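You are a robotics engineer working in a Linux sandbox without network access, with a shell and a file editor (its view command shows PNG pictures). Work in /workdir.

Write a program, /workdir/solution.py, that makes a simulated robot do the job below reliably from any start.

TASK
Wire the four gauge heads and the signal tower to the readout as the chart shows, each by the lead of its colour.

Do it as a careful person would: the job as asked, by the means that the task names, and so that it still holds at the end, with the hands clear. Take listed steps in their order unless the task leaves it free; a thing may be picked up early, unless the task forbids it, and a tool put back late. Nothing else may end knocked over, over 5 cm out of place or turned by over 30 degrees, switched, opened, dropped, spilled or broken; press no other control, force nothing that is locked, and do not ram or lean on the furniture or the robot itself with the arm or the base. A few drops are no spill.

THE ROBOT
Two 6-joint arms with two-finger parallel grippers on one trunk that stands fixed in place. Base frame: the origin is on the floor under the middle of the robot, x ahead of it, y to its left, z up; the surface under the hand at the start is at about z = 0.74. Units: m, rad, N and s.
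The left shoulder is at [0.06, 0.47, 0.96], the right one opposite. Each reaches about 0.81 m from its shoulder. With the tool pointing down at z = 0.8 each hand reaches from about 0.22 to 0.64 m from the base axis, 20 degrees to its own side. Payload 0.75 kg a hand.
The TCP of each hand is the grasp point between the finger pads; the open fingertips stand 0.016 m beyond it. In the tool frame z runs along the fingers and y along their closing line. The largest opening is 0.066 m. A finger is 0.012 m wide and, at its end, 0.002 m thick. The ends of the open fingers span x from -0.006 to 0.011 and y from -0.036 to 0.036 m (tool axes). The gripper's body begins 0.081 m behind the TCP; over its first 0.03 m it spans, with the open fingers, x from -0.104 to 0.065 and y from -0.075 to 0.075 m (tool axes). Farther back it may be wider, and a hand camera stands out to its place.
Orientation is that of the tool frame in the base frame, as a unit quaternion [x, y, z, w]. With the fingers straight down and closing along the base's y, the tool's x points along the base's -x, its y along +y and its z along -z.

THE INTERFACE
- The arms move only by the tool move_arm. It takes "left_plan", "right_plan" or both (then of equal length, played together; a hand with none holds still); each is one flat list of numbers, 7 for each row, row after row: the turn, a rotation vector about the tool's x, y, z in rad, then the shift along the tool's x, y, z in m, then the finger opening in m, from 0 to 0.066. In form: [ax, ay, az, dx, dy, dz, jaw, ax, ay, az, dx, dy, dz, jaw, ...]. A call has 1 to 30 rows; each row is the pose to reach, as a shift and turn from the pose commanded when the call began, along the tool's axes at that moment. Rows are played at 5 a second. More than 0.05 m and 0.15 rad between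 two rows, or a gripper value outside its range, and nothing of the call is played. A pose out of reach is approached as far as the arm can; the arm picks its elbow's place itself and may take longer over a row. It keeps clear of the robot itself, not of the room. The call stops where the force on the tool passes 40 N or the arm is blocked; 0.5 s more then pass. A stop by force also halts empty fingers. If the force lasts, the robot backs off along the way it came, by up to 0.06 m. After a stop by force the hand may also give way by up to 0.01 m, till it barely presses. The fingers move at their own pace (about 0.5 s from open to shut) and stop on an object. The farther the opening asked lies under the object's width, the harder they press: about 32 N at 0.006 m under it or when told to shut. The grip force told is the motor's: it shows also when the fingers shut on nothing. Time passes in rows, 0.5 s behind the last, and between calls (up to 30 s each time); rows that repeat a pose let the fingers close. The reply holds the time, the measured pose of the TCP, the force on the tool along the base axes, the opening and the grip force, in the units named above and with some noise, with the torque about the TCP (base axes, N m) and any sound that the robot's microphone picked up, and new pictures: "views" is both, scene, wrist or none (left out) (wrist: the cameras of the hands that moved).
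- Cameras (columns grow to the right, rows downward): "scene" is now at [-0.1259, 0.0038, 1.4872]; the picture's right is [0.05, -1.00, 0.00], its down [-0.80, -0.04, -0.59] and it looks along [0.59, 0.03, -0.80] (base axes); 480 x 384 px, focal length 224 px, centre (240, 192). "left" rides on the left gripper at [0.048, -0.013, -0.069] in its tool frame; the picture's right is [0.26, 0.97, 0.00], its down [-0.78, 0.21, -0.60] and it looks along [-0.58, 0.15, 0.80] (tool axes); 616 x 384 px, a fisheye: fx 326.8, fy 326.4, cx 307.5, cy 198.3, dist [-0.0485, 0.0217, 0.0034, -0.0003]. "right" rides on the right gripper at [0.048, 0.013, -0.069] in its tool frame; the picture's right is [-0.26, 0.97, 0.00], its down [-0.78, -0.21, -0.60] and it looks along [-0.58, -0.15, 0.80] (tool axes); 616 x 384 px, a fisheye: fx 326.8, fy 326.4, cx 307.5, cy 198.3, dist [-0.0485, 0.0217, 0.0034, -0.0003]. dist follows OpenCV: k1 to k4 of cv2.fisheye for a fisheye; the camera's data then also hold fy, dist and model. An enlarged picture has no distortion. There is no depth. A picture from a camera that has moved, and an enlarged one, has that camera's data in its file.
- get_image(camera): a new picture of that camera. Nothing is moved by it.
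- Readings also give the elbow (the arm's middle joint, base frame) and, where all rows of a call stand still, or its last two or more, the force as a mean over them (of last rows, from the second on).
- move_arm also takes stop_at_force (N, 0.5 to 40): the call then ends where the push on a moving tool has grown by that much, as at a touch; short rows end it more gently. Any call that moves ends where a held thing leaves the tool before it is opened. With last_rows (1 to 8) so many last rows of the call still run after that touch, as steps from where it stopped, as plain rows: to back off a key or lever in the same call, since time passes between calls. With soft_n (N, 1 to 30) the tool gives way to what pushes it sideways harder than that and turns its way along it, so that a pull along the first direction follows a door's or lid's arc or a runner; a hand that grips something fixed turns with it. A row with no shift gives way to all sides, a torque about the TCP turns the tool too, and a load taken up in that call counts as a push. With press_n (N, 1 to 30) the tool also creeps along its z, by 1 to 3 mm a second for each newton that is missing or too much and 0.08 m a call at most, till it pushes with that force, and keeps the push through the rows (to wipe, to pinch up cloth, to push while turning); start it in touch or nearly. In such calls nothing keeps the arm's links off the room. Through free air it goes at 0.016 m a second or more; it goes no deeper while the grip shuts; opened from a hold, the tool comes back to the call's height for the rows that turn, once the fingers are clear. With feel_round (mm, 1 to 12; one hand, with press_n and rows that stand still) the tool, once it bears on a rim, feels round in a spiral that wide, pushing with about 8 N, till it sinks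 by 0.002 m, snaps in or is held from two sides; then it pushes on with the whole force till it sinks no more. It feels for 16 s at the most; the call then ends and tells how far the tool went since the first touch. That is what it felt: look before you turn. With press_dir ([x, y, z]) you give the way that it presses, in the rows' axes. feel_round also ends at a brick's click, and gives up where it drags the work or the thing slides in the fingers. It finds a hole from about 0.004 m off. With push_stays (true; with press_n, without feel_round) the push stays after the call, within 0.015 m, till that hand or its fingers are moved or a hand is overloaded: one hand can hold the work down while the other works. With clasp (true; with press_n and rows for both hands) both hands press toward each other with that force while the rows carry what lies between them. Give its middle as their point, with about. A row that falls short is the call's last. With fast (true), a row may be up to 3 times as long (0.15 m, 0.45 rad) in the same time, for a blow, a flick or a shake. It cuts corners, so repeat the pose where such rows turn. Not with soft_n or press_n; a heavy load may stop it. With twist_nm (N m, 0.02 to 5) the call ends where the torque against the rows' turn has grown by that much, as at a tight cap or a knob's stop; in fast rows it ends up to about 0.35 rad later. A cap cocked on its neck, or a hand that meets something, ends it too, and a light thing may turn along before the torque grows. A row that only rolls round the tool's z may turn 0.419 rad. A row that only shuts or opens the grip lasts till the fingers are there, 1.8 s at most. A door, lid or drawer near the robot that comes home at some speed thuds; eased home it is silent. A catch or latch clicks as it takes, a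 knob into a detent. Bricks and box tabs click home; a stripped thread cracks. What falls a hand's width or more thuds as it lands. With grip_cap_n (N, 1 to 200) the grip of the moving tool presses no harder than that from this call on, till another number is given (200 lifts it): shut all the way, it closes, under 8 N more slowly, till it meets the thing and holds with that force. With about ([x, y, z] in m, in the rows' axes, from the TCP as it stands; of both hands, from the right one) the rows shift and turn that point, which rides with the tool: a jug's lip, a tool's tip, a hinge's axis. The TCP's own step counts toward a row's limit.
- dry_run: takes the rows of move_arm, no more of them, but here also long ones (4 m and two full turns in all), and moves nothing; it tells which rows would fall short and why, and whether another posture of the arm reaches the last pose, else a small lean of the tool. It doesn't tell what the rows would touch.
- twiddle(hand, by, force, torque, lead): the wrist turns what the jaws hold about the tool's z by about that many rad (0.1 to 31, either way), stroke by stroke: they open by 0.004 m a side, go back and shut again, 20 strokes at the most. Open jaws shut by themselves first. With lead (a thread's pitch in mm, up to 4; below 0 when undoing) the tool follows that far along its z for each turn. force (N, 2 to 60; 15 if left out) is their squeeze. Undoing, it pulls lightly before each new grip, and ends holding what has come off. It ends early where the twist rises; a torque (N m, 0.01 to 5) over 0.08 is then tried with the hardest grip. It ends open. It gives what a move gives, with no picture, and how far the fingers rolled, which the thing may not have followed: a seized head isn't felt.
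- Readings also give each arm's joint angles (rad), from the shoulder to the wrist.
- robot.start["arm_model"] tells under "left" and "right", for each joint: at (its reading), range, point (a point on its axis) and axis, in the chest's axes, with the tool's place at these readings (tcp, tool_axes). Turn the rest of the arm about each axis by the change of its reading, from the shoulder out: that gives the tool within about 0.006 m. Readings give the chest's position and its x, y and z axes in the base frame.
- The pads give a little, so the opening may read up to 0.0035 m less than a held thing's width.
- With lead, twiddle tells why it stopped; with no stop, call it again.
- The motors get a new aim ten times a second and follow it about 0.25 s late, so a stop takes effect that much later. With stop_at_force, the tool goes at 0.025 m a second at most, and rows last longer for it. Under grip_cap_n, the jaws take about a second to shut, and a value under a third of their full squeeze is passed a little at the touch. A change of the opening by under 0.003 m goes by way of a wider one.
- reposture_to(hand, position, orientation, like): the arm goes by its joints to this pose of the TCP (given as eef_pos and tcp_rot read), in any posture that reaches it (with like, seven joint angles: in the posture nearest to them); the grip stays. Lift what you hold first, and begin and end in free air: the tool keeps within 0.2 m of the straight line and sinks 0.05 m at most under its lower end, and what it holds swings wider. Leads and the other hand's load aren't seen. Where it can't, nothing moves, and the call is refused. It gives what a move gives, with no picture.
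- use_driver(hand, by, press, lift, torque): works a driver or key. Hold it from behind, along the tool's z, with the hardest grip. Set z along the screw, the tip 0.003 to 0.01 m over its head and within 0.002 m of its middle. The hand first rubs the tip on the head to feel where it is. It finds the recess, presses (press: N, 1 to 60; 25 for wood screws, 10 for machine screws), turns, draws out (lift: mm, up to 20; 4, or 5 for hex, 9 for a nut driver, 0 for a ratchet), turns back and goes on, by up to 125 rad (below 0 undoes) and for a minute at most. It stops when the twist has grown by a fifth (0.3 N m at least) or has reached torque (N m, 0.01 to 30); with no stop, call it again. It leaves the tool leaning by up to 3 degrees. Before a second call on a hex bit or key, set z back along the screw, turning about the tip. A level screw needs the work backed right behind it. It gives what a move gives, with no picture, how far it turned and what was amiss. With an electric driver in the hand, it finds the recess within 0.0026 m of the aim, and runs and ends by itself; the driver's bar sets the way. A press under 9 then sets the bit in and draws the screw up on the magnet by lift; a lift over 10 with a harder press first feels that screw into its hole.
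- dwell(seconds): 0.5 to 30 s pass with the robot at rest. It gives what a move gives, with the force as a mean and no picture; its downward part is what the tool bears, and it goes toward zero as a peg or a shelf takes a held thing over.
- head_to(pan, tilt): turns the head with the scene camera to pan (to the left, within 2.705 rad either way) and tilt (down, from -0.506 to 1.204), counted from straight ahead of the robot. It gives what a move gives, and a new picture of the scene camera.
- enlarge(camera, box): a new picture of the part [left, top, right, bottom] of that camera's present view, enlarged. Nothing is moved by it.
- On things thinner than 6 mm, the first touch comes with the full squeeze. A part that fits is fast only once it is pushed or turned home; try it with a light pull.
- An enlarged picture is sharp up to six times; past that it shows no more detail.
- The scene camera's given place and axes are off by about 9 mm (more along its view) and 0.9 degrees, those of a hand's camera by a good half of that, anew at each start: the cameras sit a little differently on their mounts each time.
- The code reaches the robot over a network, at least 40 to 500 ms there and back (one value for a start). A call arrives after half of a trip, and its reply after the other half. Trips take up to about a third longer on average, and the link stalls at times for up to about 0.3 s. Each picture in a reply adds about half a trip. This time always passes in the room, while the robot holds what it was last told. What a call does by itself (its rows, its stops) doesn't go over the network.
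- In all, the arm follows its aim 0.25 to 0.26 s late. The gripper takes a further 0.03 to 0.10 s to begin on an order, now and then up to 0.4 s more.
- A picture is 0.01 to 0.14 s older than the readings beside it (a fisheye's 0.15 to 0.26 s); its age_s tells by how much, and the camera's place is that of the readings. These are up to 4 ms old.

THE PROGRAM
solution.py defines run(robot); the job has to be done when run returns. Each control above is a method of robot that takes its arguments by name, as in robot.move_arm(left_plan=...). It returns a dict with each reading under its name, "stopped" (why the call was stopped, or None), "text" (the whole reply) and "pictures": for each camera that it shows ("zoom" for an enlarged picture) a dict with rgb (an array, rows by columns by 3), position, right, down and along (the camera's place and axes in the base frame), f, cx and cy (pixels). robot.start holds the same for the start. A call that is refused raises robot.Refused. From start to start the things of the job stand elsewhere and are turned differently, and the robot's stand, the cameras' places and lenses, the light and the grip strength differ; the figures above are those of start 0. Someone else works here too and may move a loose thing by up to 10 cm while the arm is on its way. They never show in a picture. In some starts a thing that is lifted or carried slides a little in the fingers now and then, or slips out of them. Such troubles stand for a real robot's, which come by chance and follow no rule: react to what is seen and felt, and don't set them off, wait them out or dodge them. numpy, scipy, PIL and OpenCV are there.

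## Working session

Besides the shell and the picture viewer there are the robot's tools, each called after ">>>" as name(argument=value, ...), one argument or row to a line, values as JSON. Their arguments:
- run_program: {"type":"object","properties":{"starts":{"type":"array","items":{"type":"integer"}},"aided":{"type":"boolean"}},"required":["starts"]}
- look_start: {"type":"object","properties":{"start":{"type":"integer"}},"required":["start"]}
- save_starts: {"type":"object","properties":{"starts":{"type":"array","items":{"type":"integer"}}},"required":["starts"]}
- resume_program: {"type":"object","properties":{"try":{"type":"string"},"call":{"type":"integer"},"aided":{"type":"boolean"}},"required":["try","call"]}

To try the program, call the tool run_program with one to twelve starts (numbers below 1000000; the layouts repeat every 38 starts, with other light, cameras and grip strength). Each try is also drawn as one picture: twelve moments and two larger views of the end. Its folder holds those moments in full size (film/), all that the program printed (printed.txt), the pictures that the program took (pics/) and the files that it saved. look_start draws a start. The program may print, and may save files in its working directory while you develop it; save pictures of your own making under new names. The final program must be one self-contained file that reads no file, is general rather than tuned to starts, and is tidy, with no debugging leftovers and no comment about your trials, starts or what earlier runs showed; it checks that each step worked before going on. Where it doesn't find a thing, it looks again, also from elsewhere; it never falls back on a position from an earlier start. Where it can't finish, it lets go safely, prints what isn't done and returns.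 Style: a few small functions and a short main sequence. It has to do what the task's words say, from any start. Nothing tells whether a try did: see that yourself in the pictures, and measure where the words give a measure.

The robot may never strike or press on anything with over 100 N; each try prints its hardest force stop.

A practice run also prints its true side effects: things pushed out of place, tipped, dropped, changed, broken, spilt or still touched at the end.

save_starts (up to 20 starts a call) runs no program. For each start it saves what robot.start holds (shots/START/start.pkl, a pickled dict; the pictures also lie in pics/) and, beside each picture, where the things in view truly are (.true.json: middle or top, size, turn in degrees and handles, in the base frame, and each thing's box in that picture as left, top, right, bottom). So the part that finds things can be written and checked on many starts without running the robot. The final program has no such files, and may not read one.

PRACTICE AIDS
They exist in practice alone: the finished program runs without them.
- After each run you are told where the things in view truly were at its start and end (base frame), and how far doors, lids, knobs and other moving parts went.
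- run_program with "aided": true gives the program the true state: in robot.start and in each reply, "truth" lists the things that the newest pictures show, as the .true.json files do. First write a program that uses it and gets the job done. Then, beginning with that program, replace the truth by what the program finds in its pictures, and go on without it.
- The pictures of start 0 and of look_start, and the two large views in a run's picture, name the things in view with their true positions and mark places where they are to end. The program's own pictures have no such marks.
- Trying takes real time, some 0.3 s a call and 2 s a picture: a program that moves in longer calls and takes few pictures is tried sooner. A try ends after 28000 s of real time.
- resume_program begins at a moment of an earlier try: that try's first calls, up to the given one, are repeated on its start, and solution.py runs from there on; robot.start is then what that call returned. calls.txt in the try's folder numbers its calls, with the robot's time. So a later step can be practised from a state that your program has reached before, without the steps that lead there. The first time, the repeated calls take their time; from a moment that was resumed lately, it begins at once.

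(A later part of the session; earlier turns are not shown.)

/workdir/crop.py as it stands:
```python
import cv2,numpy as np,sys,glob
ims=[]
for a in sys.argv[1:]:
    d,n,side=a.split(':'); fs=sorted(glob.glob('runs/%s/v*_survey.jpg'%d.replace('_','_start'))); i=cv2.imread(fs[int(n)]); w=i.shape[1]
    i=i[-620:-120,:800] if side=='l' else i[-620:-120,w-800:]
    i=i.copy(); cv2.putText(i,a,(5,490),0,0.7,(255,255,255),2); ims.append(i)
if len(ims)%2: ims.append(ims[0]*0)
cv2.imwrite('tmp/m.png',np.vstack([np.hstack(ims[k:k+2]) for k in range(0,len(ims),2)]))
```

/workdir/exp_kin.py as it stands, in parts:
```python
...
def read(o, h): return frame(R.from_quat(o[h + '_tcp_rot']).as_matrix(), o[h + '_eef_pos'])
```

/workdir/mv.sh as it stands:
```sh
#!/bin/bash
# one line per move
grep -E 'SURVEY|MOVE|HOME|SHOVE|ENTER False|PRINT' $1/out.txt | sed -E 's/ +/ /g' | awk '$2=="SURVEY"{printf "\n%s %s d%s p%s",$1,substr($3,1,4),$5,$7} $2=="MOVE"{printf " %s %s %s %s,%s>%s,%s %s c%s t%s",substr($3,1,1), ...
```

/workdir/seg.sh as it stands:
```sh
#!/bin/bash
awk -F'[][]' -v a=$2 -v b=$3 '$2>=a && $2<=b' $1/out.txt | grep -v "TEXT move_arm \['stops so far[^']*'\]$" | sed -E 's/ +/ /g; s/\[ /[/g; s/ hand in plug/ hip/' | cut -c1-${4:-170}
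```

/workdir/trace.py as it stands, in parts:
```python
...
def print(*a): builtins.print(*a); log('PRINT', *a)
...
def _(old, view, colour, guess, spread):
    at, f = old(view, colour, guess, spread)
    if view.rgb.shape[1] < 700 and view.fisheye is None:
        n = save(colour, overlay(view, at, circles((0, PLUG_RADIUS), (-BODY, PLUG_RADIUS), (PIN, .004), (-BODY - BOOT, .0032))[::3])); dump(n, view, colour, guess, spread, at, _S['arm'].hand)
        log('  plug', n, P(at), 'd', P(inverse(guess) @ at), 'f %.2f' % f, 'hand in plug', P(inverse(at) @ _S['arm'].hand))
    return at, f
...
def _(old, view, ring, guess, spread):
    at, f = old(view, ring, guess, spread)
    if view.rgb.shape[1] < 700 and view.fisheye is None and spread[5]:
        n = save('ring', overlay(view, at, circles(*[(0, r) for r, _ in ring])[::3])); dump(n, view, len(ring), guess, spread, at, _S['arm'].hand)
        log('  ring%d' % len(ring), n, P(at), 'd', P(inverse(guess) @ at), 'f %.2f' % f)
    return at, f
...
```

View /workdir/tmp/m.png

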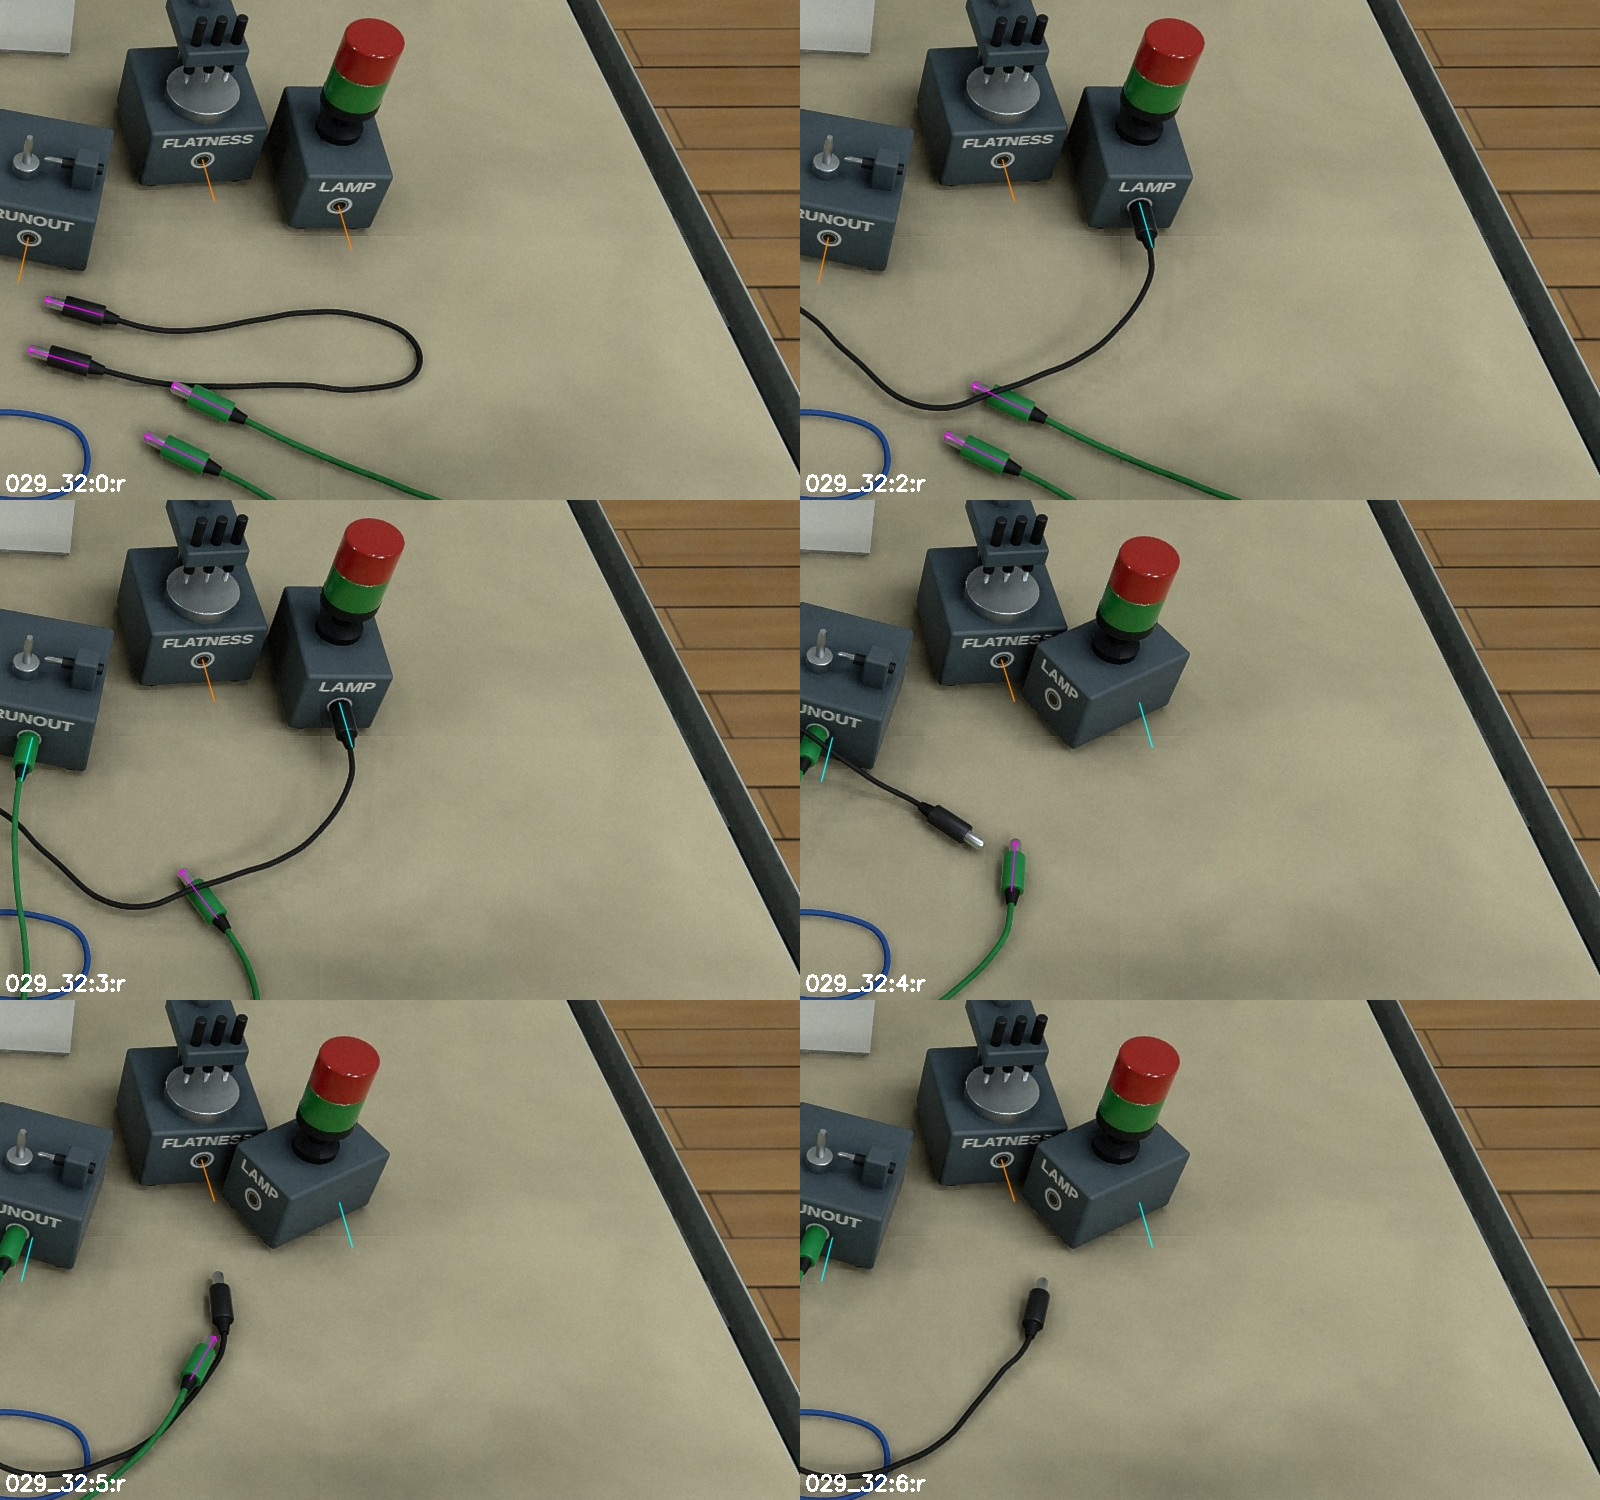

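```bash
cd /workdir && cat > mont.py <<'E'
import cv2,numpy as np,sys,glob
d=sys.argv[1]; ims=[]
for n in sys.argv[2:]:
    if '_' in n: d=n; continue
    f=glob.glob('runs/%s/v%03d_*.jpg'%(d.replace('_','_start'),int(n)))[0]; i=cv2.resize(cv2.imread(f),(400,400)); cv2.putText(i,d+' '+n,(5,390),0,0.6,(255,255,255),2); ims.append(i)
while len(ims)%4: ims.append(ims[0]*0)
cv2.imwrite('tmp/m.png',np.vstack([np.hstack(ims[k:k+4]) for k in range(0,len(ims),4)]))
E
python3 mont.py 029_32 27 28 29 33 34 36
```

```text
(no output)
```

View /workdir/tmp/m.png

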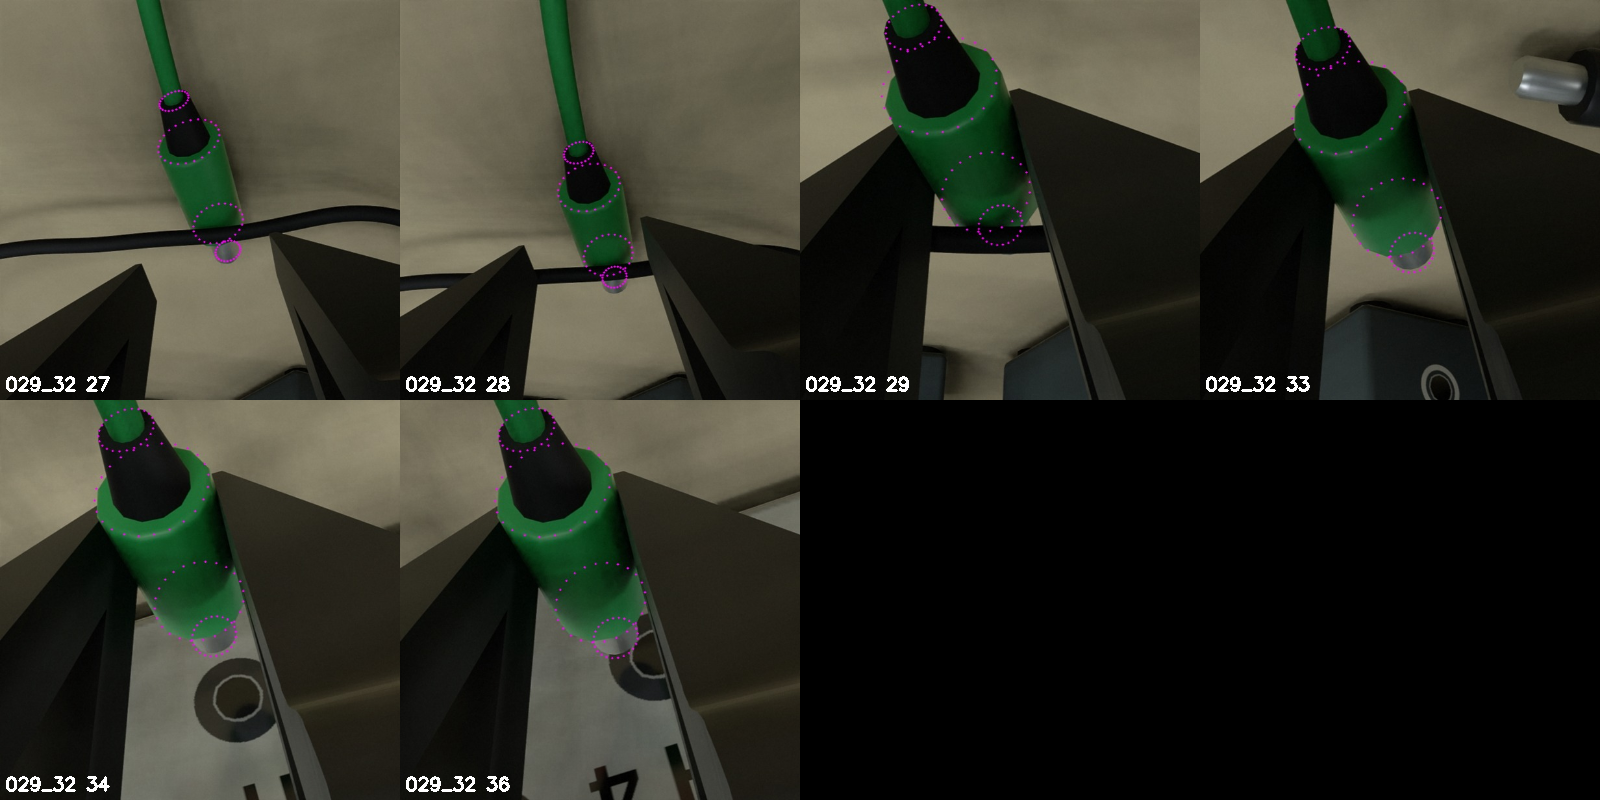

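```bash
cd /workdir && ./mv.sh runs/029_start35 | cut -c1-150; tail -1 runs/029_start35/out.txt; tail -1 runs/029_start32/out.txt
```

```text
[63] v002 d0 p10 r black connect 316,-142>520,-74 r0.0 c0.9 t0.00 True/2
[95] v010 d1 p9 r black connect 362,-148>483,-394 r-8.0 c2.1 t0.08 True/1
[126] v018 d2 p8 r green connect 293,-248>520,-28 r0.0 c1.3 t0.01 True/5
[161] v026 d3 p7 r green connect 388,-248>484,-186 r0.0 c1.8 t0.02 True/3
[194] v034 d4 p6 l red connect 433,125>519,17 r0.0 c2.3 t0.11 True/2
[229] v042 d5 p5 l red hand_over 474,139>280,-150 r-8.0 c6.8 t0.09
[253] v047 d5 p5 r red connect 266,-144>505,-300 r0.0 c2.5 t0.11 miss miss miss miss miss miss !the red plug did not find its socket.
[332] v075 d5 p5 r red connect 295,-150>515,-299 r0.0 c4.3 t0.08 True/1
[363] v083 d6 p4 l yellow connect 400,242>518,109 r0.0 c0.8 t0.01 True/1
[394] v091 d7 p3 l yellow connect 459,273>499,224 r0.0 c0.8 t0.04 True/1
[425] v099 d8 p2 r blue connect 401,-221>518,63 r16.0 c5.5 t0.19 True/2
[457] v107 d9 p1 r blue hand_over 421,-106>400,60 r0.0 c4.5 t0.01
[481] v111 d9 p1 r blue tug 411,-31>392,-77 r0.0 c5.5 t0.02
[505] v112 d9 p1 r blue hand_over 403,-1>370,150 r-8.0 c8.3 t0.17
[529] v116 d9 p1 l blue connect 374,119>448,368 r0.0 c1.2 t0.01 !out of the left arm's reach.
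[553] v120 d9 p1 l blue connect 375,111>448,368 r0.0 c6.4 t0.19 !out of the left arm's reach.
[580] v124 d9 p1 r blue tug 416,44>409,-44 r0.0 c7.8 t0.21
[601] v125 d9 p1 l blue hand_over 368,44>370,360 r0.0 c7.9 t0.00
[625] v130 d9 p1 l blue connect 355,318>448,368 r0.0 c3.1 t0.01 !the socket for the blue plug is not where it was.
[656] v140 d9 p1 l blue connect 367,308>448,368 r0.0 c4.3 t0.00 !something holds the blue plug back.
[686] v148 d9 p1 l blue connect 357,312>448,368 r0.0 c6.9 t0.00 !something holds the blue plug back.
[716] v156 d9 p1 l blue connect 352,305>448,367 r0.0 c8.1 t0.00 !something holds the blue plug back.
[746] v164 d9 p1 l blue connect 366,290>448,367 r8.0 c7.8 t0.00 !something holds the blue plug back.
[779] v174 d9 p1 l blue hand_over 359,298>370,360 r0.0 c8.8 t0.00 !the blue plug is not where it was.
[795] v176 d9 p1 l blue connect 320,318>448,367 r0.0 c9.0 t0.01 !something holds the blue plug back.
[825] v184 d9 p1 l blue hand_over 321,325>370,360 r0.0 c10.7 t0.00 !the blue plug is not where it was.
[841] v187 d9 p1 l blue connect 321,325>448,367 r0.0 c11.6 t0.01 !out of the left arm's reach.
[865] v191 d9 p1 l blue connect 318,325>448,367 r0.0 c14.4 t0.02 !out of the left arm's reach.
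[889] v196 d9 p1 l blue tug 286,287>265,200 r16.0 c13.9 t0.02
[911] v197 d9 p0 l blue hand_over 311,318>370,360 r0.0 c12.9 t0.00
[940] v201 d9 p1 l blue tug 352,295>384,210 r0.0 c10.7 t0.03
[963] v202 d9 p0 l blue connect 393,304>448,367 r8.0 c12.5 t0.02 !the blue plug is not where it was.
[982] v204 d9 p0 l blue tug 352,184>337,136 r0.0 c13.8 t0.02
[1010] v205 d9 p1 l blue connect 379,253>448,367 r0.0 c13.8 t0.03 miss miss True/1
[1055] v221 d10 p0
[1055] END t 2401 1341.5
[554] END t 1206 719.2
```

```bash
cd /workdir && cat > whole.py <<'E'
import cv2,numpy as np,sys,glob
ims=[]
for a in sys.argv[1:]:
    d,n=a.split(':'); fs=sorted(glob.glob('runs/%s/v*_survey.jpg'%d.replace('_','_start'))); i=cv2.imread(fs[int(n)])
    i=i[-520:-20].copy(); i=cv2.resize(i,(1440,int(500*1440/i.shape[1]))); cv2.putText(i,a,(5,i.shape[0]-10),0,0.7,(255,255,255),2); ims.append(i)
cv2.imwrite('tmp/m.png',np.vstack(ims))
E
python3 whole.py 029_35:0 029_35:10 029_35:11 029_35:18
```

```text
(no output)
```

View /workdir/tmp/m.png

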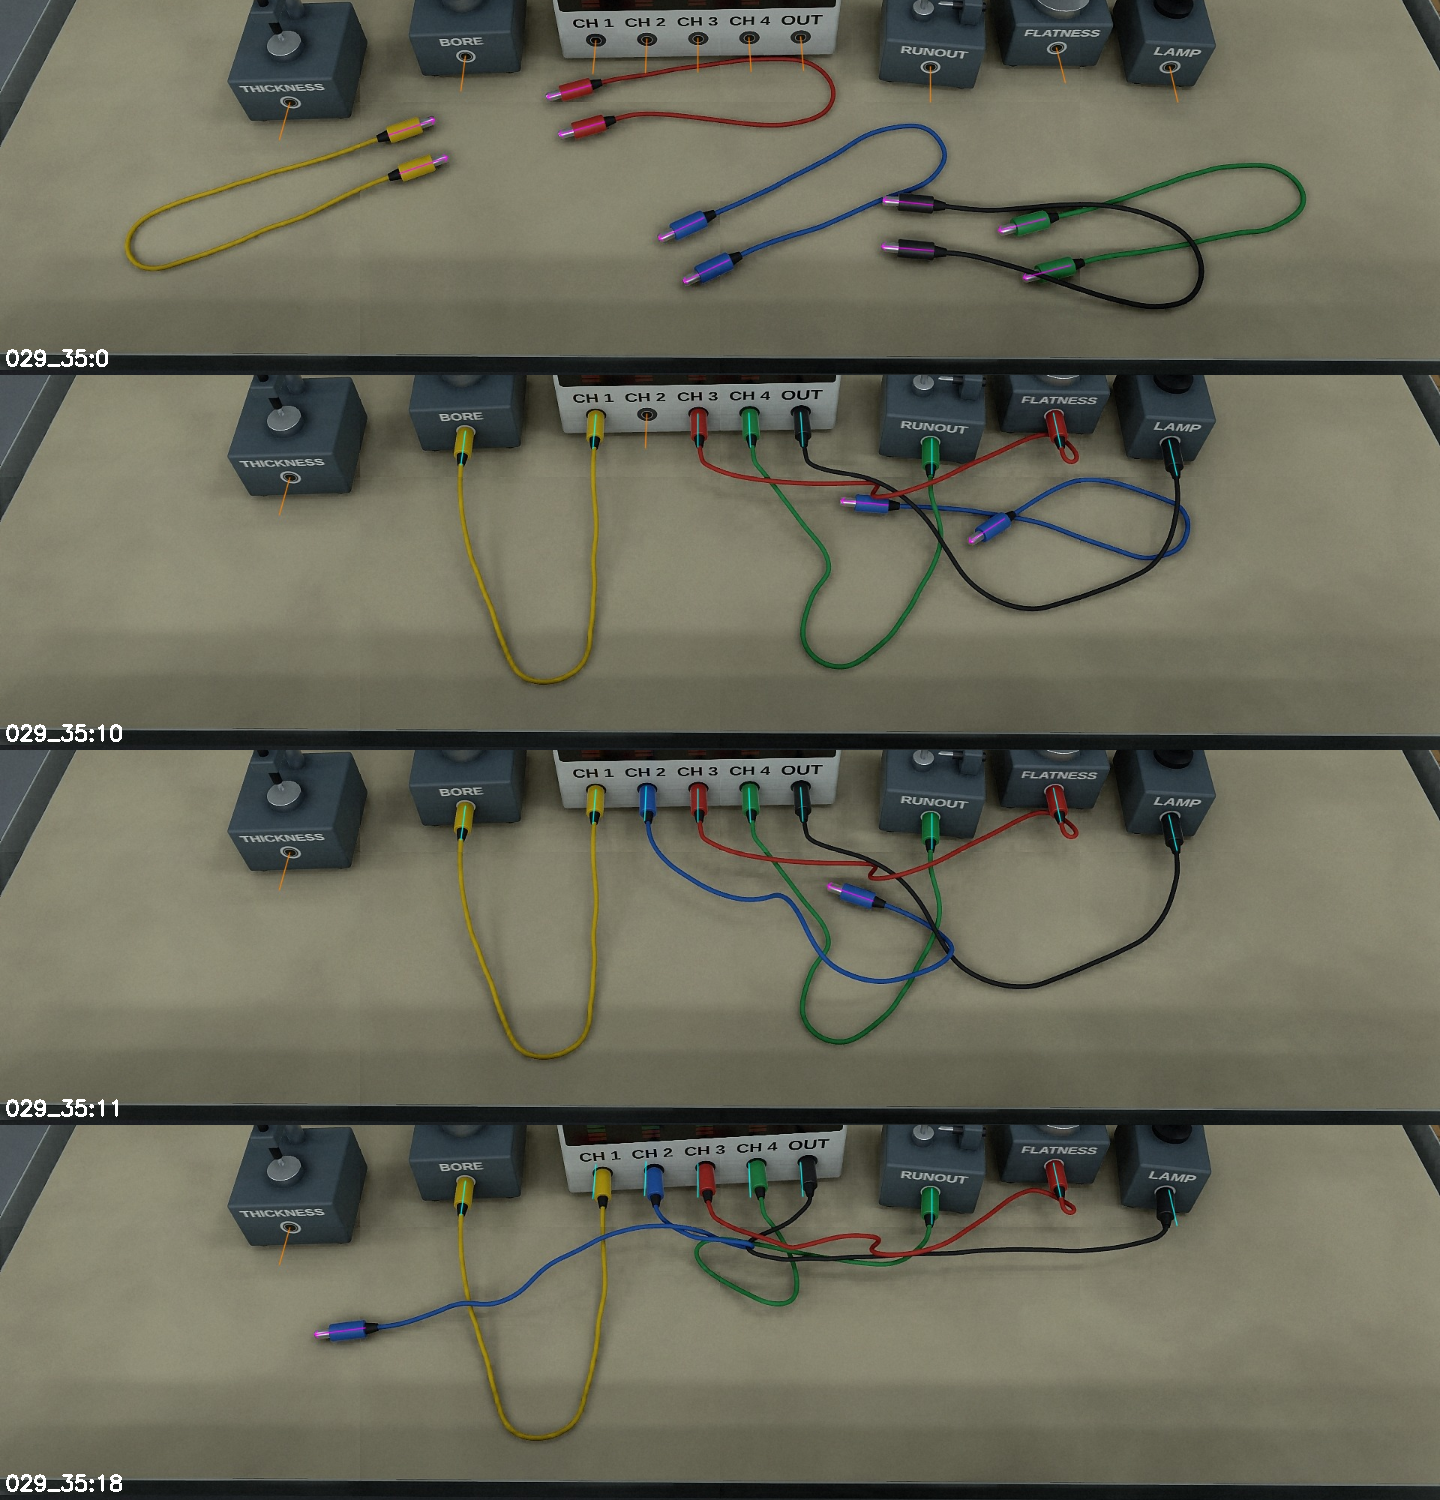

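```bash
cd /workdir && python3 crop.py 029_35:1:r 029_35:2:r; cp tmp/m.png tmp/m2.png; python3 mont.py 029_35 11 12 13 117 118 119 123 190; ./seg.sh runs/029_start35 529 542 190; ./seg.sh runs/029_start35 263 290 190
```

```text
[529] SURVEY v116_survey.jpg done 9 plugs 1 t 1280
[529] HEADS red (516.6 -299.6 770.7 y-2.1 r0.0 t-0.0) 0.25;
[529] MOVE left blue (374.5 119.8 747.3 y111.1 r0.0 t-0.0) grip (-20.0 0.0 -4.4 y-0.0 r0.0 t23.0) connect (448.6 368.5 770.0 y1.4 r0.0 t-0.0) costs 1.2 0.0 0.0 tangle 0.01
[530] go l 20 (381.7 101.1 788.0 y111.1 r0.0 t23.0) err [-3.7 -1.4 -5. ] F [0.9, -0.9, 0.7] 0.0293 
[531] go l 1 (381.7 101.1 773.0 y111.1 r0.0 t23.0) err [-3.2 -2.6 -2.1] F [-3.4, 4.8, 0.6] 0.0293 
[532] plug v117_blue.jpg (372.9 122.7 744.8 y105.0 r-0.4 t-7.8) d (3.2 0.4 -2.6 y-6.1 r-0.4 t-7.8) f 0.76 hip (-28.0 0.6 22.5 y5.8 r-0.6 t31.1)
[533] go l 1 (378.1 103.3 758.4 y104.9 r0.0 t23.0) err [-1.2 -2.1 -3.1] F [2.6, -3.3, -0.7] 0.0293 
[534] plug v118_blue.jpg (373.8 123.0 745.2 y104.1 r-0.1 t-7.9) d (0.2 -0.9 0.4 y-0.8 r-0.1 t-7.9) f 0.73 hip (-23.1 2.3 6.9 y0.9 r0.2 t31.0)
[535] go l 1 (378.7 103.6 749.8 y104.1 r0.0 t23.0) err [-0.1 -0.1 -1.2] F [0.4, -0.8, 0.5] 0.0293 
[536] go l 1 (378.7 103.6 740.8 y104.1 r0.0 t23.0) err [-0.1 -0.5 1.4] F [-2.7, 3.5, 1.7] 0.0293 
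[538] go l 2 (378.7 103.6 780.8 y104.1 r0.0 t23.0) err [-1.7 1.1 -6. ] F [1.0, -1.8, -3.0] 0.0136 
[539] plug v119_blue.jpg (370.8 123.6 778.4 y105.9 r0.4 t-8.3) d (-0.1 1.5 -1.0 y2.1 r0.2 t-8.8) f 0.72 hip (-19.2 -0.8 -6.5 y-2.1 r0.2 t31.8)
[539] PRINT Looking again: out of the left arm's reach.
[540] go l 5 (381.7 101.1 745.0 y111.1 r0.0 t23.0) err [-3.3 -1.1 -0.7] F [-3.4, 3.2, 7.8] 0.0136 
[541] go l 1 (378.4 100.0 744.2 y110.5 r-0.1 t23.3) err [-0. -0. 0.2] F [-3.5, 6.0, 6.5] 0.0136 
[263] plug v050_red.jpg (262.4 -144.7 786.5 y130.4 r0.9 t0.7) d (0.6 -0.3 0.1 y0.5 r-0.0 t0.8) f 0.71 hip (-20.7 0.5 -4.2 y-0.5 r-0.0 t22.2)
[264] go r 23 (458.2 -299.6 765.8 y-1.2 r-0.0 t22.2) err [-2.5 4.3 -0.4] F [-0.4, 1.7, 0.8] 0.0136 
[265] plug v051_red.jpg (477.6 -295.0 770.0 y1.7 r0.3 t-0.3) d (1.2 1.0 0.6 y1.9 r0.0 t-0.1) f 0.58 hip (-21.9 0.2 -4.8 y-2.4 r-0.0 t22.3)
[265] ring2 v052_ring.jpg (507.2 -300.5 770.9 y-1.0 r0.0 t-0.0) d (1.3 0.1 0.9 y-0.3 r0.0 t-0.0) f 1.00
[266] go r 1 (461.2 -300.1 766.7 y-3.4 r-0.0 t22.3) err [-3. 0.1 -2.5] F [-3.6, -0.6, 0.6] 0.0136 
[267] plug v053_red.jpg (480.2 -300.1 769.0 y-0.2 r-0.3 t-0.2) d (0.0 0.4 0.2 y0.7 r-0.0 t0.3) f 0.61 hip (-22.0 0.1 -4.9 y-3.0 r-0.0 t21.9)
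[267] ring2 v054_ring.jpg (507.2 -300.4 771.0 y-0.8 r0.0 t-0.0) d (0.0 0.1 0.1 y0.2 r0.0 t-0.0) f 0.78
[268] go r 1 (465.2 -300.3 766.7 y-3.8 r-0.0 t21.9) err [-3.4 1. -0.6] F [-3.6, -0.1, 0.8] 0.0136 
[269] go r 1 (469.2 -300.3 766.7 y-3.8 r-0.0 t21.9) err [-0.5 2.1 -0.2] F [-2.8, -0.2, 1.3] 0.0136 
[270] go r 6 (480.2 -300.5 766.7 y-3.8 r-0.0 t21.9) err [-6.5 -0. -1.9] F [-9.2, -0.8, 1.8] 0.0136 
[271] go r 2 (480.2 -300.5 766.7 y-3.8 r-0.0 t21.9) err [-6.4 0.4 -2.1] F [-10.7, -2.4, 1.5] 0.0136 push 1
[272] go r 2 (480.2 -300.5 766.7 y-3.8 r-0.0 t21.9) err [-6.5 0.6 -2. ] F [-11.5, -2.0, 1.3] 0.0136 push 3
[273] go r 2 (480.2 -300.5 766.7 y-3.8 r-0.0 t21.9) err [-6.3 0.8 -1.9] F [-12.9, -0.5, 1.4] 0.0136 push 4
[273] ENTER False (-11.2 -0.0 -1.7 y-0.2 r-0.1 t-1.1)
[274] go r 1 (458.2 -299.6 766.1 y-3.8 r-0.0 t21.9) err [-1.6 0.6 0.2] F [3.3, 2.8, -2.8] 0.0136 
[275] plug v055_red.jpg (478.7 -299.4 771.3 y-0.8 r-0.0 t0.3) d (0.1 0.0 0.2 y0.1 r-0.0 t0.5) f 0.61 hip (-22.1 0.1 -4.9 y-3.1 r-0.0 t21.4)
[275] ring2 v056_ring.jpg (507.3 -300.8 771.1 y-1.2 r0.0 t-0.0) d (0.1 -0.4 0.1 y-0.4 r0.0 t-0.0) f 0.83
[276] go r 1 (461.1 -300.3 766.8 y-4.3 r-0.0 t21.4) err [-3.8 -0.6 0.1] F [-3.5, -1.6, 0.6] 0.0136 
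[277] plug v057_red.jpg (479.5 -301.7 771.4 y-1.6 r0.1 t-0.8) d (-0.0 -0.2 -0.3 y-0.4 r-0.0 t-0.5) f 0.57 hip (-22.0 0.2 -4.8 y-2.7 r-0.0 t22.0)
[277] ring2 v058_ring.jpg (508.0 -300.6 770.7 y-1.4 r0.0 t-0.0) d (0.7 0.2 -0.5 y-0.2 r0.0 t-0.0) f 0.69
[278] go r 1 (466.0 -300.0 766.5 y-4.1 r-0.0 t22.0) err [-0.7 -0. 0.1] F [-3.9, -0.2, 1.4] 0.0136 
[279] go r 1 (470.0 -300.1 766.5 y-4.1 r-0.0 t22.0) err [-0.6 -0.3 -0.5] F [-3.2, -1.6, 1.2] 0.0136 
[280] go r 6 (481.0 -300.3 766.5 y-4.1 r-0.0 t22.0) err [-7.5 1.6 -3.6] F [-12.2, -1.9, 4.4] 0.0136 
[280] ENTER False (-12.4 0.9 -3.5 y0.1 r-0.5 t-1.3)
[281] go r 1 (459.0 -299.2 765.9 y-4.1 r-0.0 t22.0) err [-0.1 0.8 -3.2] F [3.5, 2.5, -2.2] 0.0136 
[282] plug v059_red.jpg (480.7 -298.8 767.6 y-1.0 r-0.1 t-0.1) d (-0.2 0.3 0.2 y0.5 r-0.0 t0.1) f 0.59 hip (-21.9 0.0 -5.0 y-3.2 r-0.0 t21.9)
[282] ring2 v060_ring.jpg (507.2 -300.4 771.2 y-1.0 r0.0 t-0.0) d (-0.8 0.1 0.5 y0.4 r0.0 t-0.0) f 0.88
[283] go r 1 (461.3 -301.6 766.7 y-4.2 r-0.0 t21.9) err [-1.9 -0.5 -3.9] F [-1.2, 1.2, -3.3] 0.0136 
[284] plug v061_red.jpg (481.5 -302.5 767.6 y-1.0 r-0.1 t-0.3) d (0.2 -0.1 0.0 y-0.1 r0.0 t0.3) f 0.62 hip (-22.1 0.1 -4.9 y-3.1 r-0.0 t21.6)
[284] ring2 v062_ring.jpg (507.5 -300.6 771.0 y-0.8 r0.0 t-0.0) d (0.4 -0.2 -0.2 y0.2 r0.0 t-0.0) f 0.69
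[285] go r 1 (465.5 -302.0 766.6 y-3.9 r-0.0 t21.6) err [0.8 1. 1.2] F [-3.0, -0.8, -0.7] 0.0136 
[286] go r 1 (469.5 -302.0 766.6 y-3.9 r-0.0 t21.6) err [-0.8 0.4 -0.4] F [-3.4, -0.9, 0.5] 0.0136 
[287] go r 6 (480.4 -302.2 766.6 y-3.9 r-0.0 t21.6) err [-7. 1.1 -2.5] F [-12.1, -1.2, 4.8] 0.0136 
[287] ENTER False (-12.0 -1.0 -2.4 y-0.1 r-0.4 t-1.0)
[288] go r 1 (458.5 -299.9 766.1 y-3.9 r-0.0 t21.6) err [0.9 -0.3 1.2] F [4.3, 2.1, -3.2] 0.0136 
[289] plug v063_red.jpg (481.6 -300.6 772.3 y-1.0 r-0.1 t0.5) d (0.2 -0.1 0.1 y-0.1 r0.0 t0.3) f 0.62 hip (-22.2 0.1 -4.8 y-3.0 r-0.1 t21.2)
[289] ring2 v064_ring.jpg (516.8 -302.2 767.3 y-11.1 r0.0 t-0.0) d (9.2 -1.5 -3.6 y-10.3 r0.0 t-0.0) f 0.60
[290] go r 2 (471.3 -293.7 764.5 y-14.1 r-0.1 t21.2) err [-0.1 0.2 0.2] F [-3.5, -1.3, 0.9] 0.0136 
```

View /workdir/tmp/m.png

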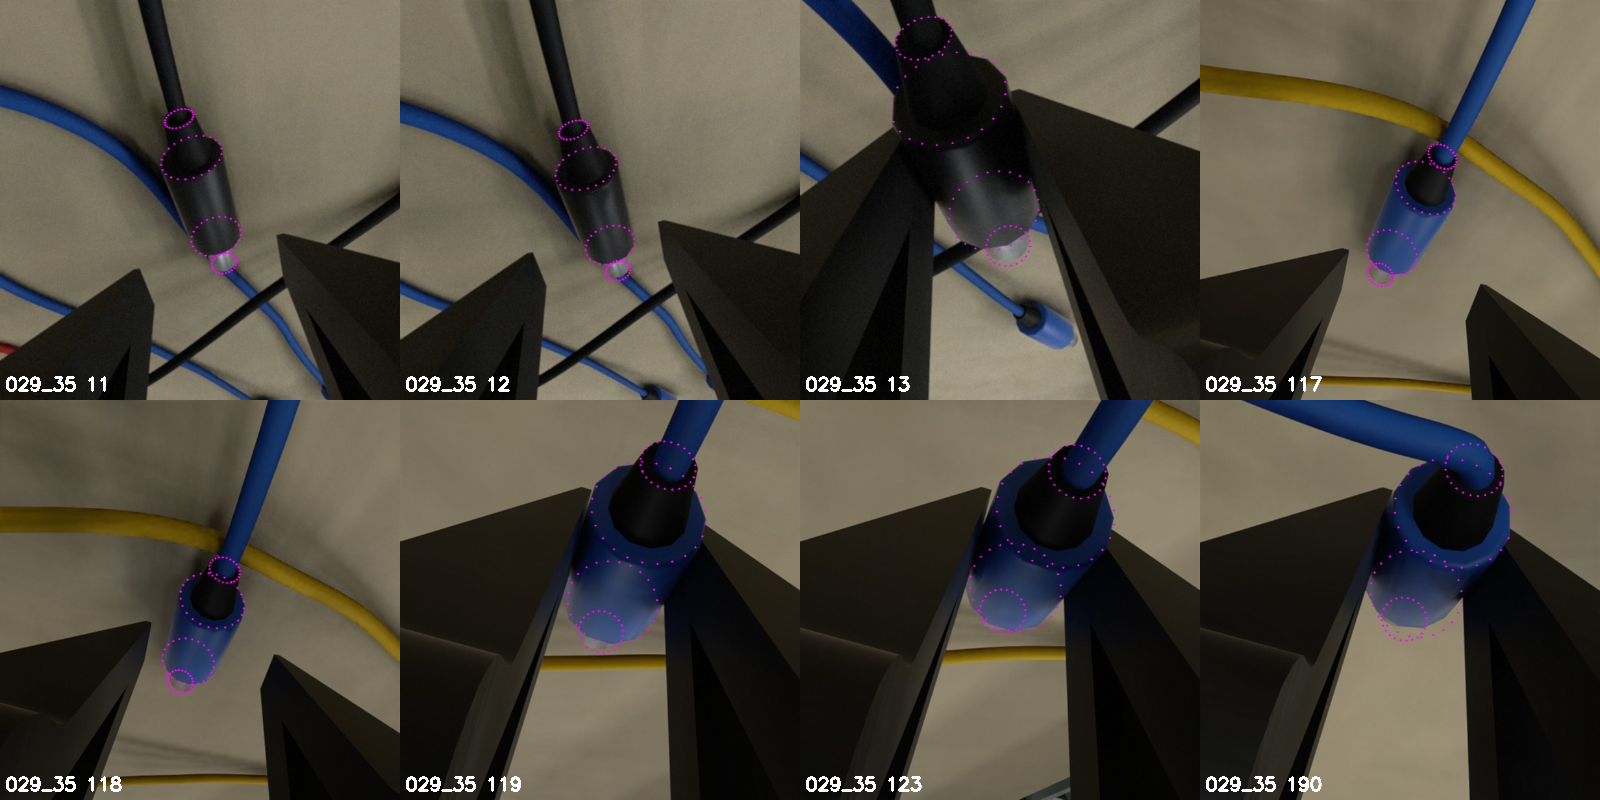

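```bash
cd /workdir && python3 mont.py 029_35 50 51 53 57 63 64 79 81; cat > an15.py <<'E'
import re,glob,numpy as np
rows=[]
for d in sorted(glob.glob('runs/02[4-9]_*')+glob.glob('runs/03*')):
    try: L=open(d+'/out.txt').read().split('\n')
    except: continue
    for i,l in enumerate(L):
        if ' MOVE ' in l and 'tug' not in l:
            pl=[];op=None
            for m in L[i+1:i+22]:
                if 'PRINT' in m or 'SURVEY' in m: break
                if ' plug v' in m: pl.append(m)
                if ' go ' in m and len(pl)==2: op=float(re.search(r'\] (0\.\d+)',m.split(' F ')[1]).group(1))
                if len(pl)==3: break
            if len(pl)==3:
                t2=float(re.search(r'\(.*? t(\S+)\)',pl[1]).group(1)); g=float(re.search(r'grip \(.*? t(\S+)\)',l).group(1))
                h=re.search(r'hand in plug \((\S+) (\S+) (\S+) y(\S+) r\S+ t(\S+)\)',pl[2]).groups()
                if abs(float(h[3]))>90: continue
                rows.append((d[5:].replace('start',''),re.search(r'v(\d+)_(\w+)',pl[2]).groups(),t2,float(h[4])-g,op,float(h[3]),float(l.split('tangle')[1])))
a=np.array([r[2:] for r in rows]); print(len(a))
for c in ('black','other'):
    k=np.array([(r[1][1]=='black')==(c=='black') for r in rows])
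    print(c,'sd dt',a[k,1].std(),'sd dt+t2',(a[k,1]+a[k,0]).std(), np.polyfit(a[k,0],a[k,1],1), a[k,0].std())
print(np.percentile(a[:,2],[0,1,10,50,90,97,99,100]))
import collections
med=collections.defaultdict(list)
for r in rows: med[r[0]].append(r[4])
for r in sorted(rows,key=lambda r:-(r[4]-np.median(med[r[0]])))[:14]: print(r,'%.1f'%(1e3*(r[4]-np.median(med[r[0]]))))
print([r for r in rows if r[0]=='029_35'][:3])
E
python3 an15.py
```

```text
520
black sd dt 2.5891520095476097 sd dt+t2 2.4926347460700478 [-0.59478217  0.02439444] 1.6085419433029526
other sd dt 3.4278373046435013 sd dt+t2 2.1501604878373124 [-1.44678451  0.57038235] 1.940032949814225
[0.0126 0.0133 0.0134 0.0136 0.0138 0.0139 0.0139 0.0149]
('027_26', ('204', 'blue'), 1.1, 1.1999999999999993, 0.0148, -1.4, 0.04) 1.3
('028_18', ('075', 'blue'), 7.2, -10.7, 0.0149, -2.4, 0.09) 1.2
('029_36', ('077', 'blue'), 1.2, -1.0, 0.0144, 0.3, 0.31) 0.8
('024_0', ('025', 'black'), 1.5, 3.6999999999999993, 0.0138, 0.2, 0.0) 0.4
('024_0', ('087', 'blue'), 0.9, 0.5, 0.0138, -1.3, 0.0) 0.4
('024_16', ('032', 'green'), 0.9, 0.3000000000000007, 0.0138, -1.1, 0.02) 0.4
('024_16', ('064', 'yellow'), 0.9, -0.8000000000000007, 0.0138, -1.3, 0.0) 0.4
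('024_23', ('053', 'red'), -7.7, 12.100000000000001, 0.0139, -1.2, 0.11) 0.3
('026_26', ('016', 'black'), 2.0, -1.3999999999999986, 0.0138, -0.8, 0.01) 0.3
('026_26', ('062', 'green'), 1.2, -2.0, 0.0138, 0.7, 0.0) 0.3
('026_26', ('070', 'yellow'), 1.2, -1.1999999999999993, 0.0138, -0.7, 0.04) 0.3
('026_26', ('111', 'red'), 7.3, -7.699999999999999, 0.0138, 0.6, 0.45) 0.3
('027_26', ('009', 'black'), 1.3, -1.0, 0.0138, 0.6, 0.0) 0.3
('027_26', ('129', 'yellow'), 1.2, -1.8999999999999986, 0.0138, -0.7, 0.03) 0.3
[('029_35', ('005', 'black'), 1.6, -2.1999999999999993, 0.0136, -0.1, 0.0), ('029_35', ('013', 'black'), 2.6, -1.3999999999999986, 0.0136, -0.6, 0.08), ('029_35', ('021', 'green'), 1.4, 0.0, 0.0136, 0.5, 0.01)]
```

View /workdir/tmp/m.png

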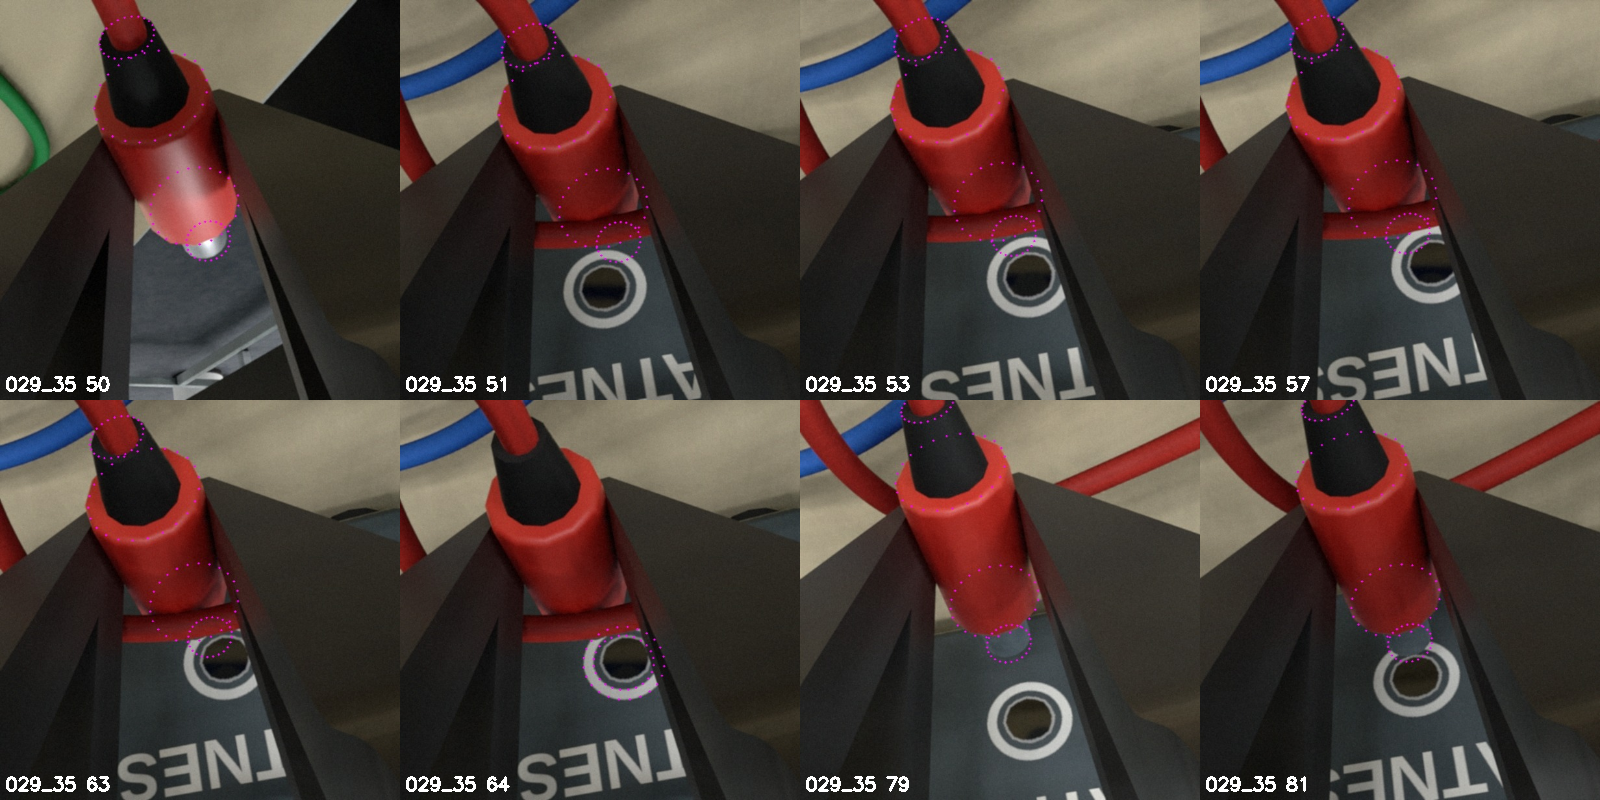

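```bash
cd /workdir && ./mv.sh runs/029_start34 | cut -c1-150; ./mv.sh runs/029_start64 | cut -c1-150
```

```text
[63] v002 d0 p10 l yellow connect 407,278>525,157 r0.0 c0.8 t0.01 True/2
[98] v012 d1 p9 l yellow connect 486,270>506,298 r0.0 c2.4 t0.18 True/2
[133] v022 d2 p8 l blue connect 344,110>533,112 r0.0 c0.9 t0.00 True/2
[168] v032 d3 p7 l blue connect 302,96>641,390 r0.0 c1.9 t0.00 !something holds the blue plug back.
[198] v041 d3 p5 l blue connect 624,418>641,390 r0.0 c5.4 t0.27 True/1
[229] v049 d4 p4 r green connect 297,-127>548,21 r16.0 c1.3 t0.00 True/2
[261] v057 d5 p3 r green connect 253,-157>521,-135 r0.0 c4.5 t0.05 True/1
[292] v065 d6 p2 r black connect 222,-89>556,-23 r0.0 c2.4 t0.00 !the black plug is not where it was.
[309] v067 d6 p2 r black connect 222,-104>534,-346 r0.0 c3.6 t0.00 !the black plug is not where it was.
[326] v069 d6 p2 r black tug 435,-99>366,-85 r0.0 c4.2 t0.34
[362] v070 d6 p2 r black connect 412,-97>556,-23 r0.0 c2.8 t0.00 True/2
[397] v078 d7 p1 r black hand_over 222,-104>370,-300 r0.0 c5.5 t0.00 !the black plug is not where it was.
[414] v080 d7 p1 r black connect 223,-103>534,-346 r0.0 c6.4 t0.00 !the black plug is not where it was.
[431] v082 d7 p1 r black hand_over 223,-85>370,-300 r0.0 c7.5 t0.00 !the black plug is not where it was.
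[448] v084 d7 p1 l red connect 405,251>540,67 r0.0 c5.4 t0.37 True/4
[507] v094 d8 p2 l red tug 456,202>428,117 r0.0 c8.6 t0.52
[530] v095 d8 p1 l red hand_over 424,178>280,-150 r-8.0 c9.3 t0.33
[554] v100 d8 p2 r red connect 278,-134>531,-253 r0.0 c2.9 t0.15 True/1
[585] v108 d9 p1 l black tug 451,56>367,25 r0.0 c7.4 t0.22
[610] v109 d9 p1 r black connect 450,99>534,-346 r-8.0 c4.9 t0.00 miss miss miss miss miss miss !the black plug did not find its socket.
[677] v137 d9 p1 r black connect 454,95>534,-346 r-8.0 c6.9 t0.00 !the black plug is held too near its pin.
[707] v145 d9 p1 r black connect 444,104>534,-346 r-8.0 c9.4 t0.10 True/2
[742] v155 d10 p0

[70] v005 d0 p10 shove red !a head in the way did not follow the hand.
[94] v006 d0 p10 shove red
[133] v007 d0 p10 shove red
[157] v008 d0 p10 shove black
[186] v009 d0 p10 shove black
[215] v010 d0 p10 r black connect 429,-188>499,-72 r0.0 c0.7 t0.00 True/2
[247] v018 d1 p9 r black connect 383,-188>665,-294 r0.0 c2.5 t0.00 True/1
[278] v026 d2 p8 r green connect 309,-195>480,-191 r0.0 c0.7 t0.00 miss miss !something holds the green plug back.
[328] v042 d2 p8 r green connect 310,-194>508,-27 r0.0 c1.5 t0.00 True/2
[360] v050 d3 p7 r green connect 237,-205>499,-204 r0.0 c4.7 t0.14 !something holds the green plug back.
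[392] v058 d3 p7 r green connect 250,-200>481,-191 r0.0 c4.5 t0.04 miss True/4
[433] v070 d4 p6 l red connect 393,90>516,18 r0.0 c2.8 t0.13 miss True/1
[474] v082 d5 p5 r red connect 434,76>487,-319 r0.0 c3.1 t0.13 True/2
[507] v090 d6 p4 l yellow connect 396,189>534,108 r0.0 c0.7 t0.01 True/1
[538] v098 d7 p3 l yellow connect 441,190>493,228 r0.0 c0.8 t0.01 True/1
[569] v106 d8 p2 r blue hand_over 339,-83>370,60 r0.0 c3.5 t0.01
[593] v110 d8 p2 l blue connect 377,25>525,63 r0.0 c2.6 t0.02 True/1
[624] v118 d9 p1 r blue tug 437,-98>426,-147 r-16.0 c10.4 t0.34
[644] v119 d9 p1 l blue hand_over 412,-59>400,360 r0.0 c11.5 t0.42
[668] v124 d9 p1 l blue connect 389,302>488,372 r0.0 c1.0 t0.05 True/2
[700] v132 d10 p0
```

```bash
cd /workdir && python3 whole.py 029_34:0 029_34:7 029_34:11 029_34:20; cp tmp/m.png tmp/m2.png; python3 mont.py 029_34 36 39 66 113 115 141 029_64 34 54; ./seg.sh runs/029_start34 178 190 170
```

```text
[178] plug v035_blue.jpg (303.2 104.7 781.8 y106.3 r8.2 t2.7) d (0.1 0.9 -0.0 y-0.4 r0.0 t1.7) f 0.70 hip (-20.3 -1.0 -3.8 y0.4 r0.0 t21.3)
[180] go l 33 (602.2 417.3 766.2 y-35.4 r0.0 t21.3) err [-3.1 -4.8 -1.1] F [1.3, -0.3, 1.5] 0.0137 
[181] plug v036_blue.jpg (615.8 403.2 770.2 y-31.2 r-1.5 t10.6) d (-1.3 1.1 1.3 y4.7 r-0.4 t10.2) f 0.27 hip (-19.7 -0.5 -1.6 y-4.3 r-0.3 t11.1)
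[181] plug v037_blue.jpg (615.2 404.4 771.3 y-32.6 r-1.9 t30.5) d (-2.5 1.7 2.3 y3.4 r-0.9 t30.1) f 0.49 hip (-18.6 -1.6 3.7 y-3.0 r-0.7 t-8.8)
[181] ring2 v038_ring.jpg (644.5 388.8 769.8 y-36.4 r0.0 t-0.0) d (3.8 0.6 -0.2 y-0.6 r0.0 t-0.0) f 0.49
[182] go l 4 (609.6 413.3 774.0 y-39.4 r-0.7 t-8.8) err [3.5 4.2 7.5] F [-11.4, 2.2, 8.0] 0.0137 
[183] plug v039_blue.jpg (628.5 406.5 782.9 y-38.7 r0.4 t10.0) d (0.3 -1.2 4.6 y-2.2 r0.2 t8.9) f 0.60 hip (-18.8 -1.2 2.0 y-0.6 r-1.0 t-17.7)
[183] ring2 v040_ring.jpg (641.1 388.9 769.0 y-38.4 r0.0 t-0.0) d (-2.9 -1.9 -0.8 y-2.0 r0.0 t-0.0) f 0.26
[184] go l 2 (613.0 411.4 772.3 y-37.0 r-1.0 t-17.7) err [-32.3 3.3 118.3] F [-4.2, 0.2, 1.1] 0.0137 
[185] go l 7 (605.9 416.0 766.0 y-35.9 r0.0 t21.3) err [12.4 2.3 1.5] F [0.7, 0.7, 1.7] 0.0133 
[186] go l 1 (618.2 418.3 767.4 y-35.9 r0.0 t21.9) err [1.1 -4.4 -10. ] F [-4.5, 0.1, 3.6] 0.0137 
[187] PRINT Looking again: something holds the blue plug back.
[188] go l 2 (609.6 422.3 788.4 y-36.6 r-0.8 t21.1) err [-6. -2.7 -11.2] F [5.7, -0.8, -1.9] 0.0296 
[189] go l 12 (280.0 500.0 1030.0 y-0.0 r0.0 t0.0) err [-0.2 0.9 -2.5] F [2.8, 0.5, 1.4] 0.0296 
```

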